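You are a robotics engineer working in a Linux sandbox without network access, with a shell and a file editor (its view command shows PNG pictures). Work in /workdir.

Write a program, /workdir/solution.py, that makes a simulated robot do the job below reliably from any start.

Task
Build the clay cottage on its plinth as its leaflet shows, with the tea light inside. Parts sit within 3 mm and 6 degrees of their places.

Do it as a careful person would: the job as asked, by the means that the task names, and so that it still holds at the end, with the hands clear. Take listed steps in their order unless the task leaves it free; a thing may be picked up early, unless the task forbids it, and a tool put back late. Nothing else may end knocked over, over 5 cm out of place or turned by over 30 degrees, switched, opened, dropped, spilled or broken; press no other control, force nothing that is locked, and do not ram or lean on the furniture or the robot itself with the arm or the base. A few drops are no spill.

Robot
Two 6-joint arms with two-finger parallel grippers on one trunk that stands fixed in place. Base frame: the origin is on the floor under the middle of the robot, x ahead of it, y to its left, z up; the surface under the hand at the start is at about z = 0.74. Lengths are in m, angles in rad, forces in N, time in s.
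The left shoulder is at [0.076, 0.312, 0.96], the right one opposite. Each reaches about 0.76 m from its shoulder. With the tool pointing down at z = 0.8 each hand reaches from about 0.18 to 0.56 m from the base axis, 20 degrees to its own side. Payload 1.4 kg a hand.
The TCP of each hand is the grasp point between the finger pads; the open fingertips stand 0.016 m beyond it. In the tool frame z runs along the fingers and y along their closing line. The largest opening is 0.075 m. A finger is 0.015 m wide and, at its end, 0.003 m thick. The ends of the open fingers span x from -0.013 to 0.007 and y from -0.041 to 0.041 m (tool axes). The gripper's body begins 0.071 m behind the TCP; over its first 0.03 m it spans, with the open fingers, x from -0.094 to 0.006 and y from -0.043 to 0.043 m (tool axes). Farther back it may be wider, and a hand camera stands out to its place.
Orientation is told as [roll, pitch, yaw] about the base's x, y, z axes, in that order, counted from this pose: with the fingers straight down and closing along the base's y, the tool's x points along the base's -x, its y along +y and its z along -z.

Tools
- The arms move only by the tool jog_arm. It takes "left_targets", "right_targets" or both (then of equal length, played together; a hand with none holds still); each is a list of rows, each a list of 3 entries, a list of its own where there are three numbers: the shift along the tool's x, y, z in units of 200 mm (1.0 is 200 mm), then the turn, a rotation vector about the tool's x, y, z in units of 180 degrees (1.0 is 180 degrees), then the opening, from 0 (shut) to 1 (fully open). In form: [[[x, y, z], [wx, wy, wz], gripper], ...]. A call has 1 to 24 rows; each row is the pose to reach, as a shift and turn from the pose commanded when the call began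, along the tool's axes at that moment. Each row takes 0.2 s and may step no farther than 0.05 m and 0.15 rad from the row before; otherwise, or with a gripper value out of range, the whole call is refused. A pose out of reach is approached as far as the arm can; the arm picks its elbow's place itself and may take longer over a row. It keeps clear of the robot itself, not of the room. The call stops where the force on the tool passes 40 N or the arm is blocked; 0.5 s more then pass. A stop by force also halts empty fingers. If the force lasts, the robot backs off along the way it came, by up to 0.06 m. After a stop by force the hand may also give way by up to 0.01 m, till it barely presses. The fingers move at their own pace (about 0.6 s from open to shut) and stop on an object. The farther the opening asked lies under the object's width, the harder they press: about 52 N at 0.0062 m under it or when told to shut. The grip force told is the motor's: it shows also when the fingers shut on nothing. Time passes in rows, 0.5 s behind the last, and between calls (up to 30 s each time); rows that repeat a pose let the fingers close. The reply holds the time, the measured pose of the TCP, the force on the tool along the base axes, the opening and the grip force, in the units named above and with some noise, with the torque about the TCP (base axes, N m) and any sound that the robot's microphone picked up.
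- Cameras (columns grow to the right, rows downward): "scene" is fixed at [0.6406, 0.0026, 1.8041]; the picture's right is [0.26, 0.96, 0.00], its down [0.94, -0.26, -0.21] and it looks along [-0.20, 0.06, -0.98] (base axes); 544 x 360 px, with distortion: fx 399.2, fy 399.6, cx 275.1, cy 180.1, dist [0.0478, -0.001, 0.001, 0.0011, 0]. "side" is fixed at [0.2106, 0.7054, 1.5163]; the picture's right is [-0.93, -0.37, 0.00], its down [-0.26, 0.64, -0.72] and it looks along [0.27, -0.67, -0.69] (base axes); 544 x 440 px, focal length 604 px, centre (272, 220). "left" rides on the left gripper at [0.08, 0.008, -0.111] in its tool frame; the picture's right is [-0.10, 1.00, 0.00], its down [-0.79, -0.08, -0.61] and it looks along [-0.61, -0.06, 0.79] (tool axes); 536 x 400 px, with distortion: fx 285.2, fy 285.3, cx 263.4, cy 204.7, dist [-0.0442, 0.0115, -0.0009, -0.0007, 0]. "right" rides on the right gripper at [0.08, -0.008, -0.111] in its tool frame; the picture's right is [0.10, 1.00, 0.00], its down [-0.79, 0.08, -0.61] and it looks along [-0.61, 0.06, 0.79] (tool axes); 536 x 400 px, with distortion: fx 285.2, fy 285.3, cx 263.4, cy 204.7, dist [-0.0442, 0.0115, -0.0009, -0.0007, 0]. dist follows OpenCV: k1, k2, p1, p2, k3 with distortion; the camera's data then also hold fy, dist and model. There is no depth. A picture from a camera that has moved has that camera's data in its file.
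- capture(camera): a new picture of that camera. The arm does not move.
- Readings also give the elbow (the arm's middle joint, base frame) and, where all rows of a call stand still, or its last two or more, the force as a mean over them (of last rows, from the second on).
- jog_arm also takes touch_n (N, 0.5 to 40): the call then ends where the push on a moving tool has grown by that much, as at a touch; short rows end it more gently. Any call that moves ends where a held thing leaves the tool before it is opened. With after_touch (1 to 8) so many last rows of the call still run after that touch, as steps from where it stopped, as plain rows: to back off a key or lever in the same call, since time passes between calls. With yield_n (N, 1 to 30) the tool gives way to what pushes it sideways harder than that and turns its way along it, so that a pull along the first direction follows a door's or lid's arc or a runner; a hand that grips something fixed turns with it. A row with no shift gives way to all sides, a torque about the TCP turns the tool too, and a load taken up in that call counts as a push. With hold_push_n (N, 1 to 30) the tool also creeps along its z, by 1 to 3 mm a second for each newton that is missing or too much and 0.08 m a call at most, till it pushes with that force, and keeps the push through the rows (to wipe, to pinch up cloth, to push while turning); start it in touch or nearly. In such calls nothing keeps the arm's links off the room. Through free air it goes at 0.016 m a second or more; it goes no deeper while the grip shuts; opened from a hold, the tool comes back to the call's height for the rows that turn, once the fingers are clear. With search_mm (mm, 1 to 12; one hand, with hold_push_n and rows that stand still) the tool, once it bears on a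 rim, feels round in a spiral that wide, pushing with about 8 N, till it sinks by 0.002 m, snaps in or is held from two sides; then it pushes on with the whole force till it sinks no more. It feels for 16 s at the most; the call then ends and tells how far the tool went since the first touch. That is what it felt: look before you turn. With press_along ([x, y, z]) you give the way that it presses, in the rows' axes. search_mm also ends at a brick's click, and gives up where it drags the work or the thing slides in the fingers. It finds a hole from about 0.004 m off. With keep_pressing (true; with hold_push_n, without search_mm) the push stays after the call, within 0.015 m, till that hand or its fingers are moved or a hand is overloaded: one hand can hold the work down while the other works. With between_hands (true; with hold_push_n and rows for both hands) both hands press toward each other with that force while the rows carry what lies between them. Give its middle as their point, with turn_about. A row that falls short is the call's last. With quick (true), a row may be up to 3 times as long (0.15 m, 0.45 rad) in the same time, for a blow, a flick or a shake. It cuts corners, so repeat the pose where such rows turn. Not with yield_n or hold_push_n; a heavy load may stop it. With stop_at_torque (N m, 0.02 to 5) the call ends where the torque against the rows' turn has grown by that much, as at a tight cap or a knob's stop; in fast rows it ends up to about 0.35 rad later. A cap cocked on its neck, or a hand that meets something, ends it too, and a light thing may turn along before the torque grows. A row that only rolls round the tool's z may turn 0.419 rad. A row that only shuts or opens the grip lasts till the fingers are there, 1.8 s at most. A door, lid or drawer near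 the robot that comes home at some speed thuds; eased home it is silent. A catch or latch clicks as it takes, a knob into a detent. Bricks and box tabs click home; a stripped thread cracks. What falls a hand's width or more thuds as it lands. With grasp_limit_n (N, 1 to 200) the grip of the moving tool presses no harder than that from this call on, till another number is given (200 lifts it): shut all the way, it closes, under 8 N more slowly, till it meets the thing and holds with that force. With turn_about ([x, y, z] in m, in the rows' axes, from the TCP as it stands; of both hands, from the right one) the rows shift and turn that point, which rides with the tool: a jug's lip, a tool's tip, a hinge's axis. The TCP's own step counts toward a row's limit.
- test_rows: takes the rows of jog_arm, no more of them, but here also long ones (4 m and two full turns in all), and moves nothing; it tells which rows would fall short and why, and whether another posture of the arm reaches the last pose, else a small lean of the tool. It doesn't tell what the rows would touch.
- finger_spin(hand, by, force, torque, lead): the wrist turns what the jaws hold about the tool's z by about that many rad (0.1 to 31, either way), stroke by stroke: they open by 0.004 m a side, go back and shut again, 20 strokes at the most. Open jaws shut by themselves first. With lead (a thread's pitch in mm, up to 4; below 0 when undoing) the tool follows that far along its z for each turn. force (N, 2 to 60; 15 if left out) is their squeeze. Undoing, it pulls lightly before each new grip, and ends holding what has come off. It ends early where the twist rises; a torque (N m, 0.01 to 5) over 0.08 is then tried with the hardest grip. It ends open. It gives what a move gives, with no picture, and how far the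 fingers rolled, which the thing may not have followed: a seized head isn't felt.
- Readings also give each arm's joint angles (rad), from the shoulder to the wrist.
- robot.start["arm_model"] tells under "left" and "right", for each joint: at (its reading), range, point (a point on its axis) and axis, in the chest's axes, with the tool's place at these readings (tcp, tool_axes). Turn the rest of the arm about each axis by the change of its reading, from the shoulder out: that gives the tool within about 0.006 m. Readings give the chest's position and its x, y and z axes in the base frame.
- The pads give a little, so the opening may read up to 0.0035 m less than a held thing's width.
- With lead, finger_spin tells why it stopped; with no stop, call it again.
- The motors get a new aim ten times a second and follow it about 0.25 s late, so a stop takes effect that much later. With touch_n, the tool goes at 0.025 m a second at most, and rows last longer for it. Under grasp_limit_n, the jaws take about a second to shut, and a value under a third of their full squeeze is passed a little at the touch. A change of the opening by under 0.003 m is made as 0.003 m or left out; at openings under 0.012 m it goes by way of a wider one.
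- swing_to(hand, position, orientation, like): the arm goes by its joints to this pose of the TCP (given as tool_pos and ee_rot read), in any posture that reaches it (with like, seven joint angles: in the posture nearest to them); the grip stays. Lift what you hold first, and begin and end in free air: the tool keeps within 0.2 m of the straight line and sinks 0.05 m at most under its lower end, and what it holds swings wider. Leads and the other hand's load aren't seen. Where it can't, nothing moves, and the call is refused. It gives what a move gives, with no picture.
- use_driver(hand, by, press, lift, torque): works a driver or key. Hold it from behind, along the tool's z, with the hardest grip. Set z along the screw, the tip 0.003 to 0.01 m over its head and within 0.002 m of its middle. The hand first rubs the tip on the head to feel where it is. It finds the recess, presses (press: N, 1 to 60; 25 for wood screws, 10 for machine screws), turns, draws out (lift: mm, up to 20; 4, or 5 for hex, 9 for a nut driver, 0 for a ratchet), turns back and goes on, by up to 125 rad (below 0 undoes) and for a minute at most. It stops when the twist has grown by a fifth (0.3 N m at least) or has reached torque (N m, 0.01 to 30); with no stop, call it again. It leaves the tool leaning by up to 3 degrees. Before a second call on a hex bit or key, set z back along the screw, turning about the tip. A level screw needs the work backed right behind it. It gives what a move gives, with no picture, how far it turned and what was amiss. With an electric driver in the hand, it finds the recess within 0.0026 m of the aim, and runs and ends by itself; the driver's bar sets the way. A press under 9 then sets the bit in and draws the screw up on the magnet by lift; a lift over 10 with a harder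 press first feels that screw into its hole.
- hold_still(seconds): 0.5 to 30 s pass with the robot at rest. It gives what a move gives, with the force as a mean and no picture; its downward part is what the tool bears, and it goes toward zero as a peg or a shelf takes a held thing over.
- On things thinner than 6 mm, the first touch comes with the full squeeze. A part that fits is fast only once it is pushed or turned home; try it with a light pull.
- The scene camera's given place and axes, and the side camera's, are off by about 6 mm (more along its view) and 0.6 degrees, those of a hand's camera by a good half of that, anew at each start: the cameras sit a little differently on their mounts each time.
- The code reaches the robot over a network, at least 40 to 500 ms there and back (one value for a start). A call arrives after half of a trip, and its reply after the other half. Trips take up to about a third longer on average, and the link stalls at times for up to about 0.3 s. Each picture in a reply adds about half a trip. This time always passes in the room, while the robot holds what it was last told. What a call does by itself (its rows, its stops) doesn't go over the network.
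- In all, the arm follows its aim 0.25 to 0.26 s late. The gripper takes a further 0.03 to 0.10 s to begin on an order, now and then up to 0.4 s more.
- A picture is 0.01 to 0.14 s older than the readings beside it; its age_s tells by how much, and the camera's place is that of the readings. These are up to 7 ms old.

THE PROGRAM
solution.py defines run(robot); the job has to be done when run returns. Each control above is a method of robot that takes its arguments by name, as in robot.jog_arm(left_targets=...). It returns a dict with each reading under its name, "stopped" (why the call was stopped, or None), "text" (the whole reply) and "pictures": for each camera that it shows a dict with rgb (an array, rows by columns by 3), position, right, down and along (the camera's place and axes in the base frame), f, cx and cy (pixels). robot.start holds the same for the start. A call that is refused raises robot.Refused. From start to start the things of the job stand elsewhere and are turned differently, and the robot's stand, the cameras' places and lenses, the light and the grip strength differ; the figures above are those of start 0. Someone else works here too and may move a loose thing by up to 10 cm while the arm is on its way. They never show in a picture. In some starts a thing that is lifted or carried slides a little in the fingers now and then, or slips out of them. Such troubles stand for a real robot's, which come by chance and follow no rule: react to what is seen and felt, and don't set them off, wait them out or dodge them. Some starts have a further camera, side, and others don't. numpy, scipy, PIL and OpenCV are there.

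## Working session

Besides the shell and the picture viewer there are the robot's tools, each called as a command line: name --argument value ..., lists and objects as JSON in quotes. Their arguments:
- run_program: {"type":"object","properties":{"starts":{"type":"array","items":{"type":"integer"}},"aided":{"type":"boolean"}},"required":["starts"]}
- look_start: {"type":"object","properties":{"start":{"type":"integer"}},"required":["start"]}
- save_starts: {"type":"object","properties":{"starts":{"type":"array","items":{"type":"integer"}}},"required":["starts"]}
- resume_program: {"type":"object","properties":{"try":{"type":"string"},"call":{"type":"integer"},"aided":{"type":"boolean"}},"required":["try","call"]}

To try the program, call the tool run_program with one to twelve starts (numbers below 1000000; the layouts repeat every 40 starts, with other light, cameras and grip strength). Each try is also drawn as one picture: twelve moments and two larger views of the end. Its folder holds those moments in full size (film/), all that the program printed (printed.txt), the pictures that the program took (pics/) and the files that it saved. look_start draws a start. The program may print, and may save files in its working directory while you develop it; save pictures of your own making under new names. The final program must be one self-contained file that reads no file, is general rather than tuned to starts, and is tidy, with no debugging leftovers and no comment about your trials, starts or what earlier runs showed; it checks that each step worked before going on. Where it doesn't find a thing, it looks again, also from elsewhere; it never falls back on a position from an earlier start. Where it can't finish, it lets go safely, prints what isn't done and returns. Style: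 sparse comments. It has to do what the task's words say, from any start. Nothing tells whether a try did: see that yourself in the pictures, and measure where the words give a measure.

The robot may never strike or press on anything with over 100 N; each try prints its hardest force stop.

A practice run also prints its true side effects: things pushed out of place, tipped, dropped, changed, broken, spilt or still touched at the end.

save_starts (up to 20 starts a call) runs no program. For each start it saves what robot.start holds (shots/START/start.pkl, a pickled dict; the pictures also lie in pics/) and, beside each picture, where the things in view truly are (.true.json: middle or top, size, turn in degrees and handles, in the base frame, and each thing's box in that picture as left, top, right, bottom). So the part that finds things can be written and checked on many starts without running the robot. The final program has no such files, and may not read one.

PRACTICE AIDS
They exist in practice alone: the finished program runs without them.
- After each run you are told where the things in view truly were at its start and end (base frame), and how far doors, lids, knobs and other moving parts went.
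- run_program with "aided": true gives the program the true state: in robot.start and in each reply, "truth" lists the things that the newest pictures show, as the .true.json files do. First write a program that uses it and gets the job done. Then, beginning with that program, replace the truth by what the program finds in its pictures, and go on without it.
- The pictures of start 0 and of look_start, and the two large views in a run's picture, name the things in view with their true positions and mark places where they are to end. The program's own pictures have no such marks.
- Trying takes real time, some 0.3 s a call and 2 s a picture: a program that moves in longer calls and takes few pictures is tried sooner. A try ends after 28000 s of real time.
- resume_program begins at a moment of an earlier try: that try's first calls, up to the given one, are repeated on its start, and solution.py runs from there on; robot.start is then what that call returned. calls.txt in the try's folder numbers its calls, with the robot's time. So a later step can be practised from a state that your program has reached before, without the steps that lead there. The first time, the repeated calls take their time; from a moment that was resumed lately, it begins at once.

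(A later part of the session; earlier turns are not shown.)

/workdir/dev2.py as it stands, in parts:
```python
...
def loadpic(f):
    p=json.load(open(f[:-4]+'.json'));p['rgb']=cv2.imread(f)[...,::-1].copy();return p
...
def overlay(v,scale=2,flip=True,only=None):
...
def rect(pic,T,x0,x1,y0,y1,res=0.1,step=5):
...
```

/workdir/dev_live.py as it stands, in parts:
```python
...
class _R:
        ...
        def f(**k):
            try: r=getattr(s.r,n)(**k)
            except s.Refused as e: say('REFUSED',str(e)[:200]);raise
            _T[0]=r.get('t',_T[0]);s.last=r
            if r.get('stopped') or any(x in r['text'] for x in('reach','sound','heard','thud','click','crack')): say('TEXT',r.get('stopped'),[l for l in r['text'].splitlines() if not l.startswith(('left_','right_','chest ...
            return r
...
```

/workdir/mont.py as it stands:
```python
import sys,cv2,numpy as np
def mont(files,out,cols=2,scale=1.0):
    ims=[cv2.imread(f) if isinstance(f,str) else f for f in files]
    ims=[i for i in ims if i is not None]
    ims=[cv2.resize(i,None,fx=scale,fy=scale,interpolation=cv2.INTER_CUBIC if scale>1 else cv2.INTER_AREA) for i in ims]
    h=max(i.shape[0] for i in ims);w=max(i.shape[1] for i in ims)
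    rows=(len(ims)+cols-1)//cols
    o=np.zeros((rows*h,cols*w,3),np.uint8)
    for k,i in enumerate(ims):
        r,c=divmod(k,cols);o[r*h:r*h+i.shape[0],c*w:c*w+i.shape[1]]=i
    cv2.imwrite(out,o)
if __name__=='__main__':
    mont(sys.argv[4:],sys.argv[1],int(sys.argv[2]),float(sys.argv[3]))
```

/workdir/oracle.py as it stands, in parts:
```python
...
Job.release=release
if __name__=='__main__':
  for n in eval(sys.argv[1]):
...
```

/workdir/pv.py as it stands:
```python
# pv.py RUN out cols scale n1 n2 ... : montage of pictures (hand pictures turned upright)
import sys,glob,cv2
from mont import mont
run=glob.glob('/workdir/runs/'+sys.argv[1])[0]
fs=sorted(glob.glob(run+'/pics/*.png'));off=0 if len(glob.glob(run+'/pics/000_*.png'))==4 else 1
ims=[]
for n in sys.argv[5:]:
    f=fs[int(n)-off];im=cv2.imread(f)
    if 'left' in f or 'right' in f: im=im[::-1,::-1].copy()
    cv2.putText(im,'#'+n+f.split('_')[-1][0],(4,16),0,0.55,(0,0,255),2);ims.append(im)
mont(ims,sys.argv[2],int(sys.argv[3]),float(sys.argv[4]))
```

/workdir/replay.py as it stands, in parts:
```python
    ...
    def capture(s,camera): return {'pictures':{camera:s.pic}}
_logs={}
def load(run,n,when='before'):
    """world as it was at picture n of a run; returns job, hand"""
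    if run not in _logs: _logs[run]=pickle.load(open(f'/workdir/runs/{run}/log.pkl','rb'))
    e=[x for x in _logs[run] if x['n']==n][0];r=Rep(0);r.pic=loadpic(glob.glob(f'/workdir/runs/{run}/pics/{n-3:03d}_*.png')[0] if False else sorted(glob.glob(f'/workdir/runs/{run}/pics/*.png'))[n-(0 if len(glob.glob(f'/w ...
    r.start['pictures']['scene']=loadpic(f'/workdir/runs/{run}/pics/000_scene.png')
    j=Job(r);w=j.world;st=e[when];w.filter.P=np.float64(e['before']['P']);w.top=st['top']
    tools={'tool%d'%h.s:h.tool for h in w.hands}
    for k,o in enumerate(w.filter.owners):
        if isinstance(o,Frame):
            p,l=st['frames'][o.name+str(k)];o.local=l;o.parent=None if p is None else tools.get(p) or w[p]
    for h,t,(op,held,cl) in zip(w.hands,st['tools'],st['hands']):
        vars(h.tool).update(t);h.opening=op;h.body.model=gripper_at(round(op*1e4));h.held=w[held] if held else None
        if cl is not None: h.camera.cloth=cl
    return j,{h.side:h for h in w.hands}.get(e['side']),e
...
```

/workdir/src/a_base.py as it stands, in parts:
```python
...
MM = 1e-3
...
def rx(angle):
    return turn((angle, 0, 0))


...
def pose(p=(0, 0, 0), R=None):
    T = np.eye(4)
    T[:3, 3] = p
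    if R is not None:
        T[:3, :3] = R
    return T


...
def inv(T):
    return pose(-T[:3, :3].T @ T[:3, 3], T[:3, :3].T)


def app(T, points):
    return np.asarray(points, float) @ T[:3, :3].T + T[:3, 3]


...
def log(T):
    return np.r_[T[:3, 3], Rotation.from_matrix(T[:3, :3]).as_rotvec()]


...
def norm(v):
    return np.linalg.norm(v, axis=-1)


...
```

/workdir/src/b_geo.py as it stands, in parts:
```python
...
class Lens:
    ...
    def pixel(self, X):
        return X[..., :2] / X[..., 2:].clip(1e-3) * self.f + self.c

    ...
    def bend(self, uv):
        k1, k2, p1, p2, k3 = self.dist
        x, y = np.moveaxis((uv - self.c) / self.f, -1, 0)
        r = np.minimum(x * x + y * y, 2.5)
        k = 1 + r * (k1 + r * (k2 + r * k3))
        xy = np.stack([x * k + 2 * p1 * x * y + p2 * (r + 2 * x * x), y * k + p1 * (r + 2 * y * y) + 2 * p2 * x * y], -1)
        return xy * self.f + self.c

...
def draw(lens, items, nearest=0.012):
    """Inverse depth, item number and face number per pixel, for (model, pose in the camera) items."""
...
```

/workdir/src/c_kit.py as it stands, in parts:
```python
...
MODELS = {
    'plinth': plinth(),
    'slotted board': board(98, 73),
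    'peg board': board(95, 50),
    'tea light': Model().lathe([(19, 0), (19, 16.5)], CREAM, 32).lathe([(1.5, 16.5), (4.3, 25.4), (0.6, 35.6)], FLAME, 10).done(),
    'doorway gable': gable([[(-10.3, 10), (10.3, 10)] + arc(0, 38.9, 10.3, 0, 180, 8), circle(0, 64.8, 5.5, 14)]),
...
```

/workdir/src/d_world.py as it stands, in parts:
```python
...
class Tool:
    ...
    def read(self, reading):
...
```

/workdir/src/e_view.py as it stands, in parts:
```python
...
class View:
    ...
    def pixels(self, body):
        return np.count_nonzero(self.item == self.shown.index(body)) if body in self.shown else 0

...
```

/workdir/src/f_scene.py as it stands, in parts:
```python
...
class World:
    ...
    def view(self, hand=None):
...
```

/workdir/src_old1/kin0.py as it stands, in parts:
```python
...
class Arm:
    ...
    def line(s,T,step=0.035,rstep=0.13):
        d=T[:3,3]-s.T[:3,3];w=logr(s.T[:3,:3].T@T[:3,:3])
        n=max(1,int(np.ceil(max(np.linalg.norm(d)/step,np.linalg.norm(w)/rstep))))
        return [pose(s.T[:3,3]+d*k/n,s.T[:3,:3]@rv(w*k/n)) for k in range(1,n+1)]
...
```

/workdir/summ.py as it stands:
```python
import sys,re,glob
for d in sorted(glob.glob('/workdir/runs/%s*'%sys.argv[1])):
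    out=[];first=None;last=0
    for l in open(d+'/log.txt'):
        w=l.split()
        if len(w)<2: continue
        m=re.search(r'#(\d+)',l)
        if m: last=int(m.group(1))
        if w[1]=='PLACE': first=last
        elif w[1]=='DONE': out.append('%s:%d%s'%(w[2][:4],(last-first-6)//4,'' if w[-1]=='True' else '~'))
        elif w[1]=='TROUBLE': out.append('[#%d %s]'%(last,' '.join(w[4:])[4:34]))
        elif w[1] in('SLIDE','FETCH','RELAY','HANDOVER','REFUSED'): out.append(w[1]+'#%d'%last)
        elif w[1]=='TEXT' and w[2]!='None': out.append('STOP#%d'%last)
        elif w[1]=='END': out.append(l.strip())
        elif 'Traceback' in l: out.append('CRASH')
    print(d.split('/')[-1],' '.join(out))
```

View /tmp/a.png

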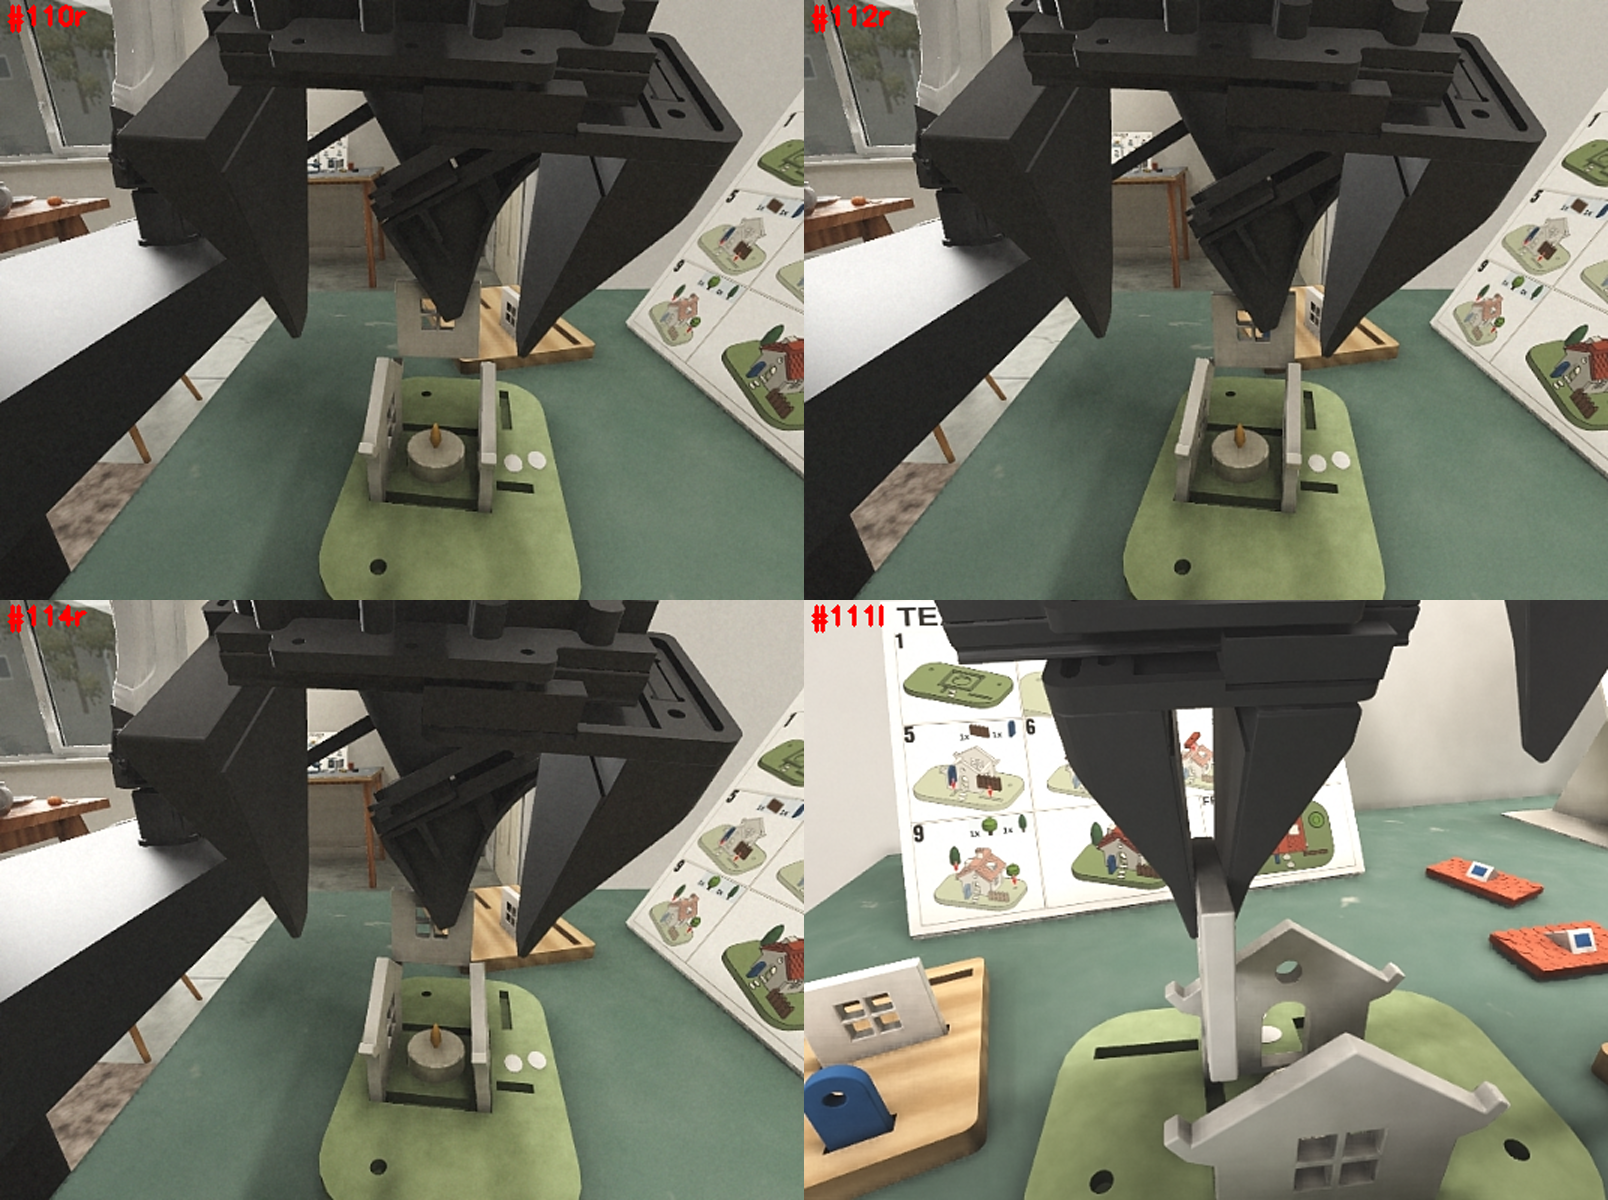

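```bash
cd /workdir && python3 summ.py 013; grep -l search_mm *.py src_old*/* 2>/dev/null | head; grep -n "PLACE fence" runs/013_start12/log.txt; awk '/PLACE fence/{c++} c==1' runs/013_start12/log.txt | head -36 | cut -c1-150
```

```text
013_start12 SLIDE#15 tea:1 SLIDE#36 wind:5 door:1 wall:2 wall:2 door:4 [#217 fence does not go into its pla] [#263 fence does not go into its pla] fenc:2~ fenc:1 [#347 roof does not go into its plac] [#393 roof does not go into its plac] [#439 roof does not go into its plac] [#485 roof does not go into its plac] [#531 roof does not go into its plac] [#577 roof does not go into its plac] roof:2 RELAY#593 roof:1~ roof:1 ridg:1 chim:1 roun:2 popl:1 1658 END real 2635 cpu 293 []
013_start2 tea:3 door:3 wind:2 RELAY#84 wall:1~ wall:2 wall:2 fenc:5 door:2~ door:2 roof:1 roof:1 ridg:1 chim:1 ridg:1~ FETCH#299 [#310 ridge is nowhere to be seen] [#318 ridge is nowhere to be seen] [#326 ridge is nowhere to be seen] [#334 ridge is nowhere to be seen] [#342 ridge is nowhere to be seen] [#350 ridge is nowhere to be seen] [#358 ridge is nowhere to be seen] 1206 END real 1789 cpu 175 ['ridge', 'poplar', 'round tree']
013_start28 RELAY#15 tea:1~ SLIDE#34 SLIDE#41 tea:1 [#66 window gable is not where it w] [#71 window gable is not where it w] [#76 window gable is not where it w] [#81 window gable is not where it w] wind:5~ wind:3 SLIDE#141 door:2 wall:2 SLIDE#189 RELAY#194 wall:1~ RELAY#214 wall:1~ RELAY#233 wall:1~ RELAY#251 wall:1~ RELAY#269 wall:1~ RELAY#288 wall:1~ RELAY#306 wall:1~ wall:2 STOP#356 [#376 plinth is not where it was] [#376 se is out of the left arm's re] [#376 se is out of the left arm's re] [#376 se is out of the left arm's re] [#376 se is out of the left arm's re] [#376 se is out of the left arm's re] [#376 se is out of the left arm's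 re] [#376 se is out of the left arm's re] [#376 se is out of the left arm's re] CRASH 1193 END real 1882 cpu 258 ['fence', 'door', 'roof 1', 'roof 2', 'ridge', 'chimney', 'poplar', 'round tree']
013_start38 tea:3 door:6 wind:1 [#149 wall does not go into its plac] [#149 right arm was stopped on its w] RELAY#150 wall:1~ wall:9 wall:3 fenc:2 door:2 [#334 roof does not go into its plac] roof:1 RELAY#346 roof:1~ roof:1 ridg:1 chim:1 popl:1 roun:5~ roun:1 1168 END real 1998 cpu 178 []
013_start39 SLIDE#15 tea:1 SLIDE#40 [#48 se is out of the left arm's re] [#54 window gable is not where it w] SLIDE#56 wind:1 door:1 SLIDE#93 [#97 se is out of the left arm's re] wall:2 SLIDE#121 wall:2 STOP#162 STOP#166 STOP#170 STOP#172 STOP#174 fenc:7 door:3 RELAY#214 roof:1~ [#282 roof does not go into its plac] [#328 roof does not go into its plac] [#328 left arm was stopped on its wa] [#374 roof does not go into its plac] [#375 right arm was stopped on its w] [#377 right arm was stopped on its w] [#379 right arm was stopped on its w] [#381 right arm was stopped on its w] 1052 END real 1812 cpu 226 ['roof 1', 'roof 2', 'ridge', 'chimney', 'poplar', 'round tree']
013_start4 tea:1 wind:1 door:1 wall:2 wall:6 door:2 fenc:4 roof:4 roof:1~ roof:1~ roof:2 ridg:2~ ridg:1 chim:1 roof:1 roun:1~ popl:1~ roun:1 1077 END real 1736 cpu 157 []
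227: 643 PLACE fence in hand [-2.4 0.2 4.7 0.2 -3.6 -1.5] pitch 45
277: 734 PLACE fence in hand [-9.1 0.5 -4.1 0.1 6.7 -1.3] pitch 48
327: 818 PLACE fence in hand [-4.9 -0.6 -3.2 -0.3 6.5 1.3] pitch 45
354: 882 PLACE fence in hand [-1.3 0.3 2.4 0.3 0.0 -0.4] pitch 0
 643 PLACE fence in hand [-2.4 0.2 4.7 0.2 -3.6 -1.5] pitch 45
 652   #174 R   PL:311/0.92/1.00 fen:53/0.29/0.65
 652   #175 L  lag[-0.7  0.5 -3. ] PL:145/0.92/1.00 fen:28/0.59/0.88
 655   #176 R at[-0.4 -0.1 27.1 0.2 0.2 -0.1]  PL:289/0.90/1.00 fen:176/0.29/0.58
 655   #177 L at[1.1 -0.6 27.4 0.4 0.0 -0.2] lag[-0.2 -0.   4.1] PL:426/0.76/1.00 r1:129/0.50/0.67 fen:27/0.70/0.82
 658   #178 R at[-0.8 -0.9 13.1 0.1 0.1 -0.1]  PL:283/0.80/1.00 fen:164/0.17/0.66
 658   #179 L at[0.0 -0.2 12.7 0.1 0.1 -0.2] lag[-0.5  0.4  1.1] PL:303/0.77/1.00 w1:146/0.27/0.69 fen:25/0.59/0.76
 662   #180 R at[-3.0 -1.1 9.3 -0.8 1.6 0.2]  PL:264/0.86/1.00 fen:165/0.30/0.70
 662   #181 L at[-2.7 0.2 10.7 -1.2 1.9 0.1] lag[ 2.2 -0.7 12.8] PL:276/0.78/1.00 w1:149/0.28/0.59 fen:26/0.68/0.75
 665   #182 R at[-2.8 0.2 12.2 -1.0 1.8 0.3]  PL:270/0.84/1.00 fen:161/0.16/0.66
 665   #183 L at[-1.9 0.1 11.0 -1.0 1.3 0.2] lag[ 1.  -0.7  0.5] PL:294/0.77/1.00 w1:154/0.21/0.59 fen:26/0.59/0.76
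 668   #184 R at[-3.0 0.1 10.0 -0.9 1.5 0.1]  PL:269/0.86/1.00 fen:167/0.28/0.69
 668   #185 L at[-3.9 -0.0 10.8 -1.0 1.9 0.3] lag[ 2.2 -1.4 13.1] PL:279/0.76/1.00 w1:151/0.24/0.56 fen:27/0.67/0.77
 671   #186 R at[-3.0 0.2 11.9 -0.7 1.5 0.2]  PL:268/0.86/1.00 fen:164/0.20/0.70
 671   #187 L at[-2.9 -0.1 10.9 -0.7 1.0 0.3] lag[ 1.7 -1.2  0.6] PL:296/0.76/1.00 w1:147/0.30/0.58 fen:27/0.60/0.76
 675   #188 R at[-4.1 -0.9 9.8 -0.6 2.1 0.5]  PL:267/0.87/1.00 fen:164/0.30/0.71
 675   #189 L at[-4.2 -0.2 10.5 -0.7 2.5 0.5] lag[ 2.5 -1.1 12.8] PL:273/0.75/1.00 w1:155/0.12/0.50 fen:26/0.68/0.77
 678   #190 R at[0.8 0.5 10.5 -0.4 0.8 -0.5]  PL:267/0.85/1.00 fen:170/0.27/0.73
 678   #191 L at[0.8 -0.2 10.1 -0.2 0.4 -0.2] lag[-1.6 -0.1 -0.4] PL:280/0.78/1.00 w1:150/0.16/0.55 fen:27/0.73/0.75
 681   #192 R at[-1.6 -1.2 9.1 0.0 2.3 0.2]  PL:264/0.85/1.00 fen:167/0.37/0.74
 681   #193 L at[-0.1 -0.2 8.9 -0.1 2.1 0.0] lag[-0.8 -0.2 11.5] PL:256/0.81/1.00 w1:161/0.24/0.46 fen:27/0.81/0.75
 684   #194 R at[2.3 -0.9 9.0 -0.6 0.8 -0.4]  PL:266/0.85/1.00 fen:177/0.26/0.71
 684   #195 L at[2.3 -0.0 9.1 -0.4 0.7 -0.4] lag[-1.9  0.7 -1.4] PL:262/0.81/1.00 w1:153/0.35/0.49 fen:26/0.65/0.71
 687   #196 R at[1.1 0.1 8.3 -0.5 0.9 -0.5]  PL:263/0.87/1.00 fen:175/0.21/0.73
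 687   #197 L at[0.6 0.0 8.8 -0.2 1.6 -0.4] lag[-1.7  0.6 11.1] PL:262/0.79/1.00 w1:155/0.18/0.39 fen:25/0.71/0.75
 690   #198 R at[1.6 -0.4 9.9 -0.4 0.6 -0.3]  PL:266/0.84/1.00 fen:173/0.29/0.70
 690   #199 L at[2.1 -0.2 9.4 -0.1 0.5 -0.3] lag[-1.2 -0.1 -0.8] PL:266/0.79/1.00 w1:151/0.26/0.49 fen:26/0.68/0.72
 693   #200 R at[-0.4 -0.6 8.8 -0.2 1.4 0.0]  PL:264/0.84/1.00 fen:170/0.26/0.73
 693   #201 L at[0.5 -0.1 8.9 -0.2 1.5 0.1] lag[-0.7 -0.4 11.2] PL:260/0.82/1.00 w1:155/0.15/0.46 fen:26/0.72/0.72
 696   #202 R at[0.3 0.1 9.3 -0.2 0.9 -0.2]  PL:264/0.84/1.00 fen:172/0.21/0.70
 696   #203 L at[0.4 -0.2 9.5 -0.0 1.1 0.0] lag[-0.7 -0.2 -0.9] PL:271/0.78/1.00 w1:154/0.30/0.54 fen:26/0.66/0.71
 699   #204 R at[-1.6 -0.7 8.7 -0.5 1.6 0.1]  PL:264/0.85/1.00 fen:172/0.35/0.72
 699   #205 L at[-1.0 -0.1 9.2 -0.5 1.7 0.0] lag[-0.3 -0.8 11.6] PL:255/0.80/1.00 w1:154/0.26/0.53 fen:26/0.68/0.71
 702   #206 R at[-0.4 0.1 10.2 -0.3 1.0 0.2]  PL:265/0.85/1.00 fen:165/0.45/0.72
 702   #207 L at[0.9 -0.2 9.5 -0.3 0.8 0.3] lag[ 0.7  0.6 -1. ] PL:273/0.78/1.00 w1:152/0.24/0.48 fen:26/0.76/0.72
 706   #208 R at[-1.4 -0.4 9.2 -0.3 1.8 0.5]  PL:265/0.88/1.00 fen:170/0.39/0.70
```

```bash
cd /workdir && awk '/PLACE roof/{c++} c==1' runs/013_start12/log.txt | head -24 | cut -c1-170; grep -E "DONE roof|DONE ridge|DONE chim" runs/013_*/log.txt
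```

```text
 934 PLACE roof 1 in hand [-0.4 -0.3 -0.5 -0.6 0.6 -0.1] pitch 35
 943   #304 L at[-38.2 3.8 58.6 1.6 -4.3 0.8]  PL:215/0.97/1.00 r1:96/0.80/0.94 MOVED r1[1.5 0.5 0.8 0.9 -3.3 -0.2]
 943   #305 R at[-38.7 3.1 57.8 1.1 -2.5 1.0] lag[-2.5 -2.4 -6.3] PL:195/0.89/0.98 r1:258/0.84/0.94 MOVED r1[-1.5 -0.4 -0.7 -0.4 1.9 -0.1]
 946   #306 L at[-1.5 2.0 16.4 -0.5 -0.3 0.1]  PL:216/0.96/1.00 r1:229/0.70/0.94
 946   #307 R at[-2.1 1.0 16.1 -0.6 -0.0 0.1] lag[-1.3 -0.5  0.8] PL:190/0.92/1.00 w1:206/0.40/1.00 r1:253/0.85/0.96
 949 TEXT None ['right hand out of reach, approached as far as the arm can: row 2 (row 2: the arm would meet the other arm; short by 0.004 m and 0.0 rad)', "right joints 
 949   #308 L at[2.1 -0.2 9.3 -0.4 -0.4 0.0]  PL:215/0.96/1.00 r1:226/0.64/0.92
 949   #309 R at[1.4 -1.3 9.4 -0.5 0.0 0.1] lag[-0.3 -0.3  0.1] PL:183/0.90/0.99 r1:251/0.87/0.95
 951 TEXT None ['right hand out of reach, approached as far as the arm can: row 2 (row 2: the arm would meet the other arm; short by 0.005 m and 0.0 rad)', "right joints 
 951   #310 L at[1.6 -1.7 9.7 -0.7 0.0 -0.0]  PL:212/0.96/1.00 r1:228/0.67/0.95
 951   #311 R at[1.3 -1.3 9.3 -0.6 0.2 0.2] lag[ 0.3 -0.9  0.1] PL:181/0.92/1.00 r1:250/0.88/0.96
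 954 TEXT None ['right hand out of reach, approached as far as the arm can: row 1 (row 1: the arm would meet the other arm; short by 0.007 m and 0.017 rad)', "right joint
 954   #312 L at[1.6 -1.6 9.6 -0.8 0.1 0.0]  PL:214/0.96/1.00 r1:227/0.66/0.95
 954   #313 R at[1.2 -1.4 9.2 -0.6 0.3 0.2] lag[ 0.4 -0.9  0.1] PL:184/0.92/1.00 r1:249/0.87/0.96
 956 TEXT None ['right hand out of reach, approached as far as the arm can: row 1 (row 1: the arm would meet the other arm; short by 0.003 m and 0.0 rad)', "right joints 
 956   #314 L at[1.5 -1.6 9.5 -0.8 0.2 -0.0]  PL:213/0.95/1.00 r1:227/0.67/0.96
 956   #315 R at[1.1 -1.4 9.2 -0.7 0.3 0.1] lag[ 0.4 -0.9  0.1] PL:183/0.92/1.00 r1:249/0.87/0.95
 958 TEXT None ['right hand out of reach, approached as far as the arm can: row 1 (row 1: the arm would meet the other arm; short by 0.008 m and 0.017 rad)', "right joint
 958   #316 L at[1.4 -1.5 9.4 -0.8 0.2 -0.0]  PL:212/0.97/1.00 r1:225/0.70/0.95
 958   #317 R at[1.1 -1.4 9.2 -0.7 0.3 0.2] lag[-0.  -0.3  0.1] PL:177/0.91/1.00 r1:251/0.87/0.95
 961 TEXT None ['right hand out of reach, approached as far as the arm can: row 2 (row 2: the arm would meet the other arm; short by 0.005 m and 0.0 rad)', "right joints 
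 961   #318 L at[1.4 -1.5 9.4 -0.8 0.2 -0.1]  PL:212/0.97/1.00 r1:223/0.69/0.95
 961   #319 R at[1.1 -1.4 9.2 -0.7 0.3 0.1] lag[-0.  -0.3  0.1] PL:183/0.91/1.00 r1:251/0.86/0.95
 964 TEXT None ['right hand out of reach, approached as far as the arm can: row 1 (row 1: the arm would meet the other arm; short by 0.007 m and 0.017 rad)', "right joint
runs/013_start12/log.txt:1313 DONE roof 1 [-0.1 -0.3 -0.3 0.1 1.0 0.0] True
runs/013_start12/log.txt:1372 DONE roof 2 [-126.6 82.7 -177.7 33.1 -23.7 -102.3] False
runs/013_start12/log.txt:1423 DONE roof 2 [0.1 -0.7 -0.5 -0.1 0.7 -0.3] True
runs/013_start12/log.txt:1467 DONE ridge [-0.2 0.3 -0.6 0.3 0.0 0.3] True
runs/013_start12/log.txt:1510 DONE chimney [-1.0 0.6 -0.7 0.3 0.4 0.4] True
runs/013_start2/log.txt: 646 DONE roof 2 [-0.4 2.2 -0.6 -0.4 0.8 0.3] True
runs/013_start2/log.txt: 686 DONE roof 1 [0.4 0.4 -0.0 -0.5 1.0 -0.3] True
runs/013_start2/log.txt: 725 DONE ridge [0.3 -0.7 -0.7 0.2 -0.2 0.1] True
runs/013_start2/log.txt: 774 DONE chimney [1.9 0.6 -0.5 -1.0 -0.2 -0.4] True
runs/013_start2/log.txt: 804 DONE ridge [9.3 1.3 -3.5 1.8 -20.7 -0.0] False
runs/013_start38/log.txt: 753 DONE roof 1 [-0.4 1.5 -0.6 -0.2 0.7 0.1] True
runs/013_start38/log.txt: 805 DONE roof 2 [-69.3 -149.7 -137.4 26.5 -27.8 -84.6] False
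runs/013_start38/log.txt: 858 DONE roof 2 [0.1 -1.5 0.4 0.0 1.1 0.4] True
runs/013_start38/log.txt: 923 DONE ridge [-1.1 0.2 -0.3 0.2 0.2 -0.0] True
runs/013_start38/log.txt: 966 DONE chimney [-0.4 -0.5 -0.7 0.5 0.2 -0.2] True
runs/013_start39/log.txt: 856 DONE roof 1 [-22.3 298.8 -104.9 -13.1 -33.0 40.3] False
runs/013_start4/log.txt: 534 DONE roof 1 [-2.7 -0.3 -1.1 0.1 2.2 0.1] True
runs/013_start4/log.txt: 580 DONE roof 2 [0.1 4.8 0.8 -0.6 -0.9 0.1] False
runs/013_start4/log.txt: 617 DONE roof 2 [-0.2 2.8 0.0 0.0 1.0 0.2] False
runs/013_start4/log.txt: 654 DONE roof 2 [-0.5 0.7 0.5 0.2 -1.2 0.1] True
runs/013_start4/log.txt: 701 DONE ridge [-1.0 0.5 -3.6 0.4 3.2 1.3] False
runs/013_start4/log.txt: 745 DONE ridge [-0.2 -0.4 -0.4 0.3 -0.3 -0.1] True
runs/013_start4/log.txt: 788 DONE chimney [0.6 -1.0 0.0 0.7 -0.3 0.0] True
runs/013_start4/log.txt: 849 DONE roof 1 [-0.0 -1.1 -0.2 -0.3 0.7 -0.1] True
```

```bash
cd /workdir && sed -n 217,227p runs/013_start12/log.txt | cut -c1-170; cat > rv.py <<'EOF'
# rv.py RUN out when n1 n2 ... : overlays of the believed state (before/after) on pictures, cropped round the focus part
exec(open('/workdir/replay.py').read())
def ov(run,n,when,name=None,half=90,scale=3):
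    j,h,e=load(run,n,when);w=j.world;v=w.view(h);im=overlay(v,scale,flip=False)
    if name:
        b=w[name];c=v.lens.bend(v.lens.pixel(app(inv(v.camera.T)@b.T,b.model.middle)))
        x,y=np.clip(c,half,(v.lens.w-half,v.lens.h-half)).astype(int)*scale;im=im[y-half*scale:y+half*scale,x-half*scale:x+half*scale]
    im=im[::-1,::-1].copy() if h else im.copy()
    cv2.putText(im,'#%d %s'%(n,when),(4,16),0,0.55,(0,0,255),2);return im
if __name__=='__main__':
    run=glob.glob('/workdir/runs/'+sys.argv[1])[0].split('/')[-1]
    ims=[ov(run,int(n),sys.argv[3],sys.argv[4] if sys.argv[4]!='-' else None,scale=3 if sys.argv[4]!='-' else 2) for n in sys.argv[5:]]
    mont(ims,sys.argv[2],3 if sys.argv[4]!='-' else 2)
EOF
python3 rv.py 013_start12 /tmp/a.png after fence 170 172 173 176 178 179 && echo ok
```

```text
 620   #166 R   PL:304/0.91/1.00 SB:323/0.94/1.00 fen:167/0.47/1.00
 620 GRASP fence left cost 1.8 pitch 45 [458. 323. 745.] take [12. -0. 31.]
 628   #167 L to[-63.3 3.9 -57.6 -1.5 0.9 -1.3] lag[-3.9  1.5  1.1] SB:78/1.00/1.00 fen:125/0.93/1.00
 630   #168 L to[-33.9 -0.1 -31.1 -0.3 -1.2 -1.2] lag[-0.1 -0.   2.2] SB:92/0.99/1.00 fen:151/0.67/1.00 MOVED fen[2.4 -0.3 0.9 -0.1 -1.0 -0.5]
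 632   #169 L to[-23.7 -1.7 -4.0 -0.6 -2.5 0.3] lag[1.  0.9 1.9] SB:103/0.99/1.00 fen:140/0.82/1.00 MOVED fen[15.4 -0.2 4.3 1.0 -2.1 -0.2]
 634   #170 L to[-5.5 -1.2 4.7 0.0 -2.5 -0.1] lag[1.4 1.3 0.9] SB:104/0.96/1.00 fen:124/0.59/1.00 MOVED fen[6.4 -0.3 0.3 -0.2 -2.1 -0.1]
 636   #171 L to[2.9 0.9 3.4 -0.2 -0.3 0.4] lag[-0.9  0.2 -4.5] SB:94/0.95/1.00 fen:120/0.43/0.98
 638   #172 L to[2.4 1.0 2.0 -0.1 0.0 0.3] lag[-0.9 -0.1 -2.9] SB:96/0.95/1.00 fen:120/0.53/0.99
 640   gripped 6.1 of 7.0
 643   #173 L  lag[-0.5  1.7 -6.1] fen:29/0.86/0.79 MOVED fen[-2.4 0.2 1.7 0.2 -3.5 -1.5]
 643 PLACE fence in hand [-2.4 0.2 4.7 0.2 -3.6 -1.5] pitch 45
ok
```

View /tmp/a.png

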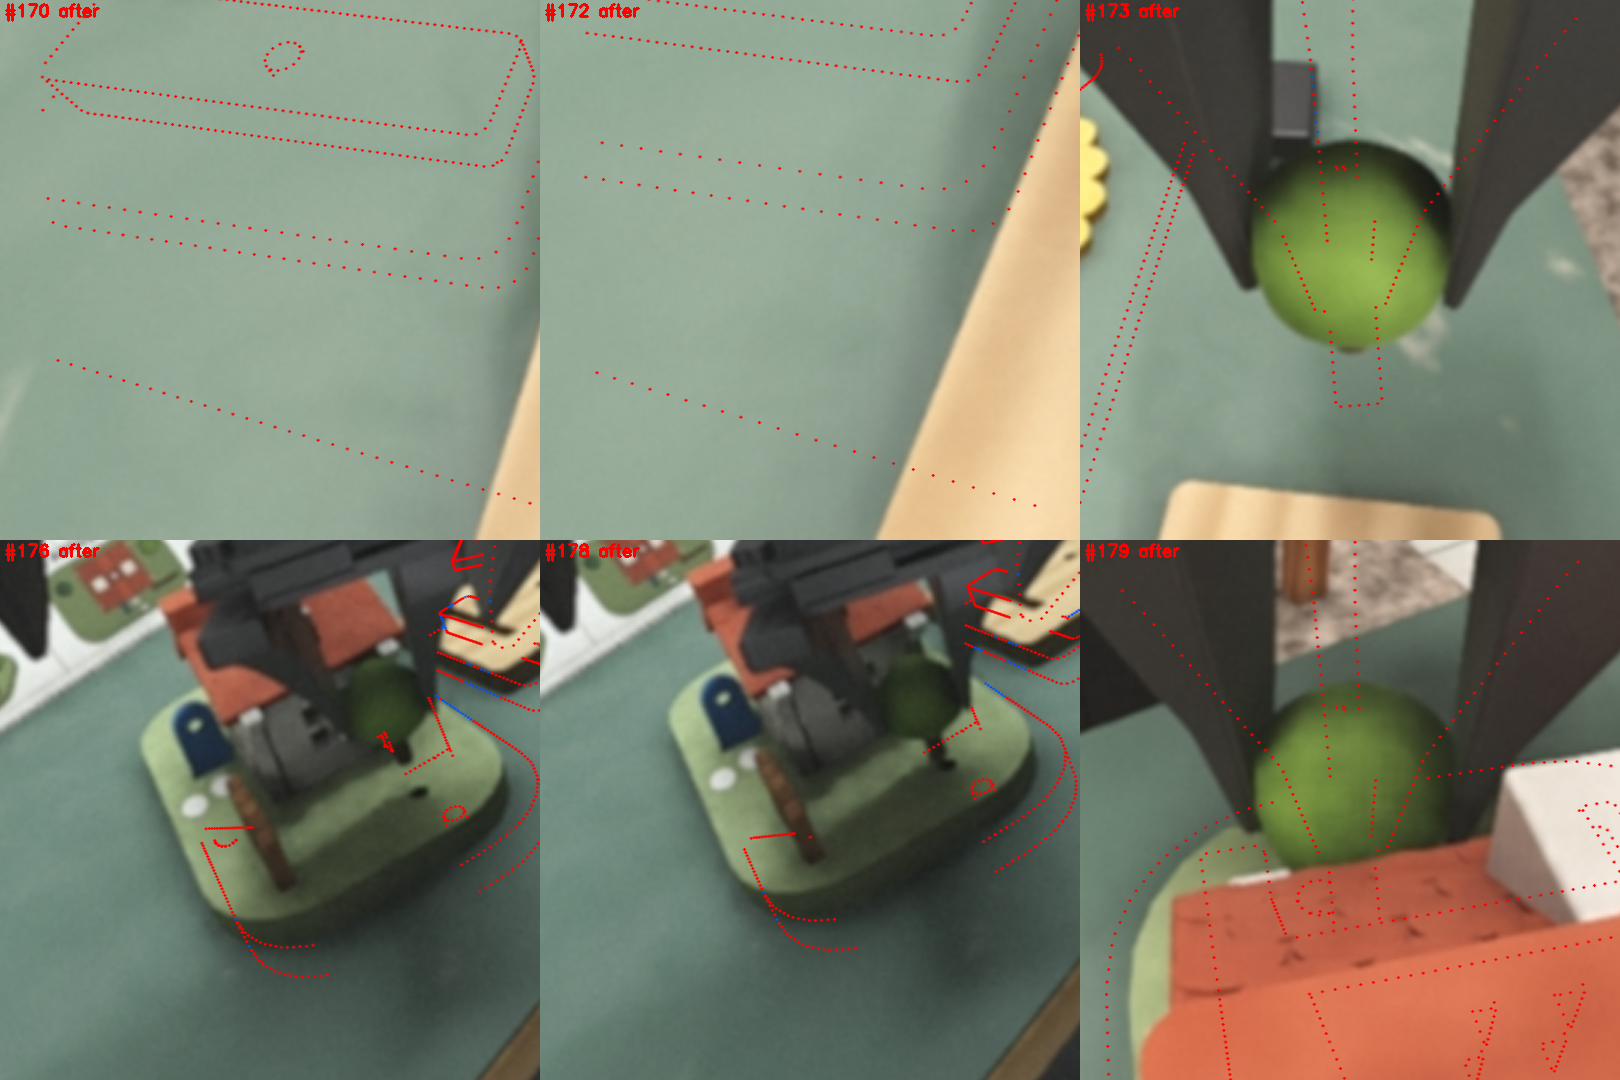

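```bash
cd /workdir && for s in 12 38 39 28 4 2; do ls runs/013_start$s/pics/*.png | wc -l; ls runs/013_start$s/pics/*.png | sed -n '1p;4,6p;$p' | xargs -n1 basename | tr '\n' ' '; grep -o '#[0-9]*' runs/013_start$s/log.txt | tail -1; done; ls runs/013_start12; du -sh runs; df -h /workdir | tail -1; sed -n '1,6p;400,404p' runs/013_start12/calls.txt | cut -c1-200
```

```text
701
000_left.png 000_side.png 004_scene.png 008_left.png 999_right.png #700
484
000_left.png 000_side.png 005_scene.png 008_left.png 971_left.png #483
382
000_left.png 000_side.png 004_scene.png 008_left.png 812_left.png #381
377
000_left.png 000_side.png 003_scene.png 007_left.png 839_left.png #376
382
000_left.png 000_side.png 005_scene.png 008_left.png 824_left.png #381
359
000_left.png 000_side.png 004_scene.png 008_left.png 801_right.png #358
calls.txt
film
film.png
log.pkl
log.txt
pics
printed.txt
solution.py
1.7G	runs
/dev/vda        252G  3.3G   78G   4% /
1 2.3 s jog_arm
2 7.3 s jog_arm
3 7.6 s capture
4 21.6 s jog_arm
5 24.9 s jog_arm
6 25.2 s capture
400 681.2 s jog_arm
401 681.5 s capture
402 682.3 s capture
403 683.9 s jog_arm
404 684.2 s capture
```

```bash
cd /workdir && python3 - <<'EOF'
s=open('replay.py').read()
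a=s.index("r.pic=loadpic(");b=s.index("\n",a)
s=s[:a]+"r.pic=loadpic(picfile(run,n))"+s[b:]
s=s.replace("_logs={}","_logs={}\ndef picfile(run,n):\n    fs=sorted(glob.glob(f'/workdir/runs/{run}/pics/*.png'),key=lambda f:(int(f.split('/')[-1].split('_')[0]),f))\n    return fs[n-4+len([f for f in fs if '/000_' in f])]")
open('replay.py','w').write(s)
s=open('pv.py').read()
s=s.replace("fs=sorted(glob.glob(run+'/pics/*.png'))","fs=sorted(glob.glob(run+'/pics/*.png'),key=lambda f:(int(f.split('/')[-1].split('_')[0]),f))")
open('pv.py','w').write(s)
EOF
python3 rv.py 013_start12 /tmp/a.png after fence 168 170 172 173 178 179 && echo ok
```

```text
ok
```

View /tmp/a.png

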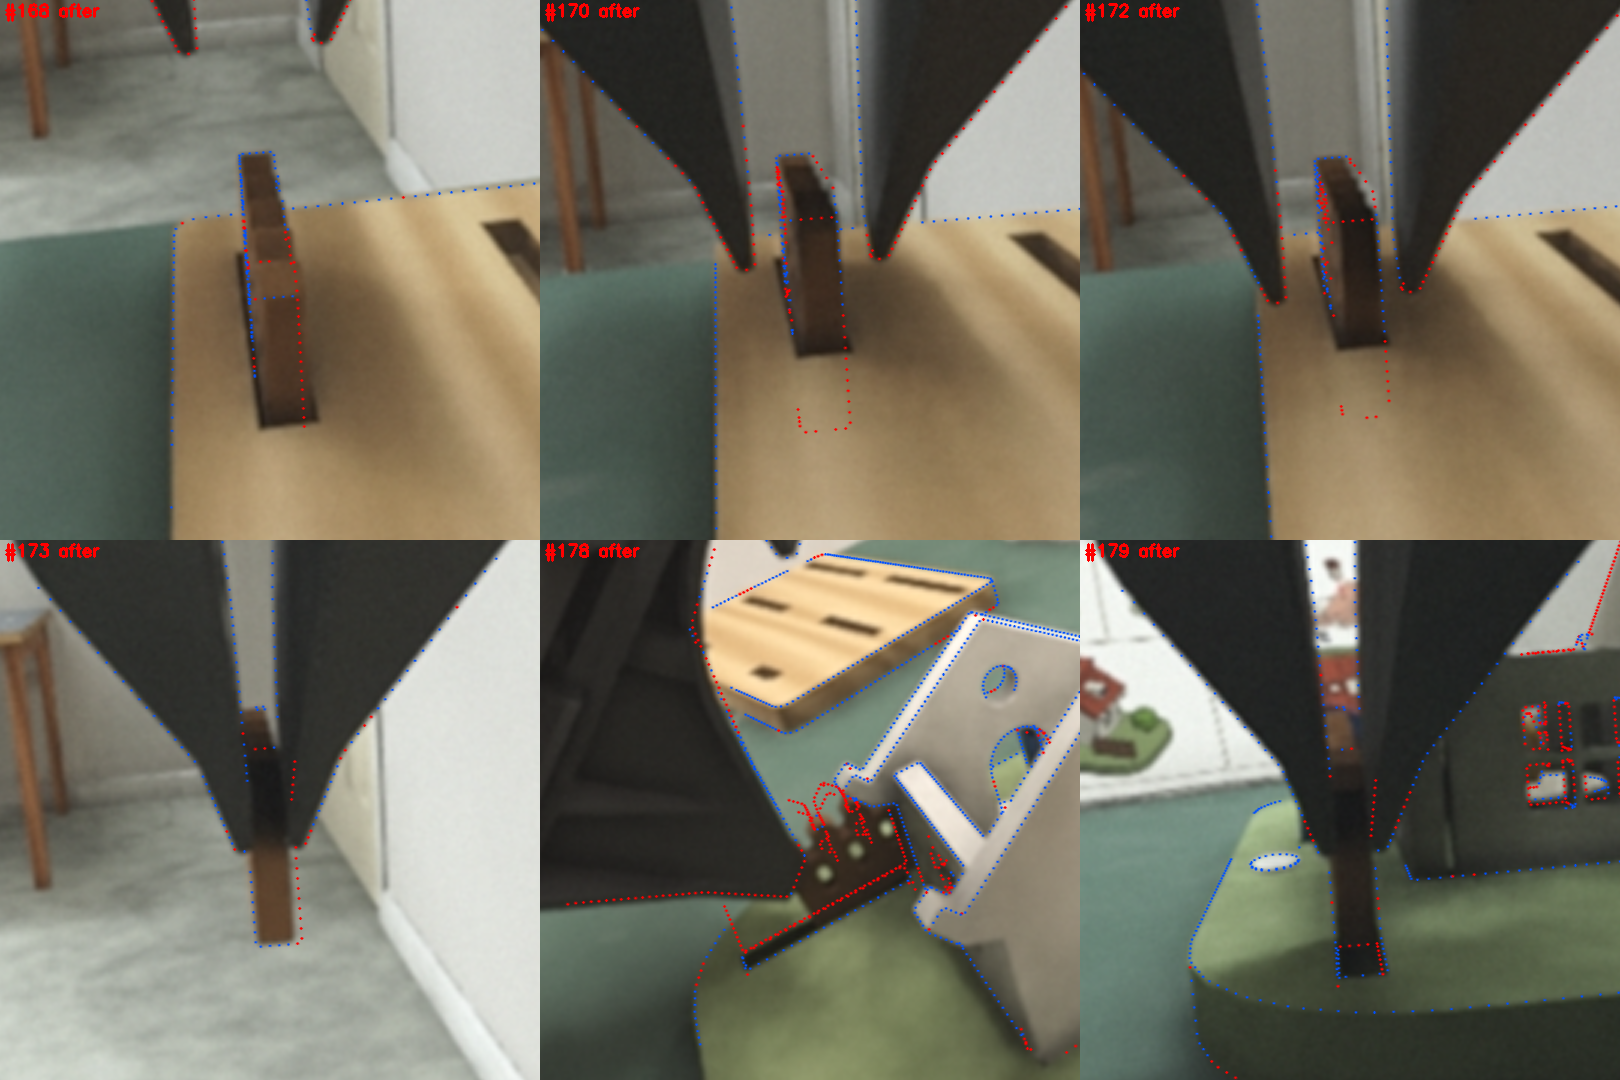

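```bash
cd /workdir && cat > faces.py <<'EOF'
# best face-on views of a part over a run's logs; rectified with the believed pose
exec(open('/workdir/replay.py').read())
def poses(run):
    L=pickle.load(open(f'/workdir/runs/{run}/log.pkl','rb'))
    for e in L:
        if e['side']=='scene': continue
        st=e['after'];fr={re.sub(r'\d+$','',k) if not k.startswith(('wall','roof')) else k[:6]:v for k,v in st['frames'].items() if not k.startswith('gripper')}
        tools={'tool1':st['tools'][0]['T'],'tool-1':st['tools'][1]['T']}
        def T(n):
            if n in tools: return tools[n]
            p,l=fr[n]
            if l is None: return None
            if p is None: return l
            P=T(p);return None if P is None else P@l
        yield e['n'],e['side'],T
import re
def best(runs,names,axis,k=6):
    out=[]
    for run in runs:
        c=[]
        for n,side,T in poses(run):
            for name in names:
                B=T(name)
                if B is None: continue
                X=inv(T(side))@B;m=app(X,MODELS[name.rstrip(' 12')].middle)
                if m[2]<0.05 or abs(m[0]/m[2])>0.75 or not -0.62<m[1]/m[2]<0.4: continue
                c.append((abs(X[:3,axis]@m)/norm(m)/m[2],n,name))
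        c.sort(reverse=True);got=[]
        for sc,n,name in c[:150:3]:
            if any(abs(n-g)<8 for g in got): continue
            j,h,e=load(run,n,'after');w=j.world;v=w.view(h);b=w[name]
            full=(draw(v.lens,[(b.model,inv(v.camera.T)@b.T)])[1]>=0).sum()
            out.append((sc*(v.pixels(b)/full)**2,run,n,name,inv(v.camera.T)@b.T));got.append(n)
            if len(got)>=5: break
    return sorted(out,key=lambda o:-o[0])[:k]
def face(run,n,name,X,y,ext,res=0.15):
    m=MODELS[name.rstrip(' 12')];s=np.sign(inv(X)[1,3]);P=X@pose((0,s*y*MM,0),rx(np.pi/2))
    pic=loadpic(picfile(run,n));im=rect(pic,P,*ext,res,1000);g=np.float32(im);im=np.uint8(np.clip((g/max(np.percentile(g,90),1))**0.7*230,0,255))
    for a,b in {tuple(x) for x in m.ends}:
        A,B=m.verts[a]/MM,m.verts[b]/MM
        if abs(A[1]-s*y)<0.1 and abs(B[1]-s*y)<0.1: cv2.line(im,*[tuple(np.int32([(p[0]-ext[0])/res,(ext[3]-p[2])/res])) for p in (A,B)],(0,0,255),1,cv2.LINE_AA)
    cv2.putText(im,'%s #%d'%(run[9:],n),(4,14),0,0.45,(255,0,255),1);return im
if __name__=='__main__':
    runs=[d.split('/')[-1] for d in glob.glob('/workdir/runs/013*')];ims=[]
    for names,y,ext,res in [(['fence'],3.5,(-33,33,-8,42),0.165),(['door'],3.5,(-33,33,-2,48),0.165),(['wall 1','wall 2'],4,(-40,40,-1,60),0.2)]:
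        for sc,run,n,name,X in best(runs,names,1,4): ims.append(face(run,n,name,X,y,ext,res))
    mont(ims,'/tmp/a.png',4)
EOF
time python3 faces.py && echo ok
```

```text
ok
real	0m12.584s
user	0m11.296s
sys	0m1.212s
```

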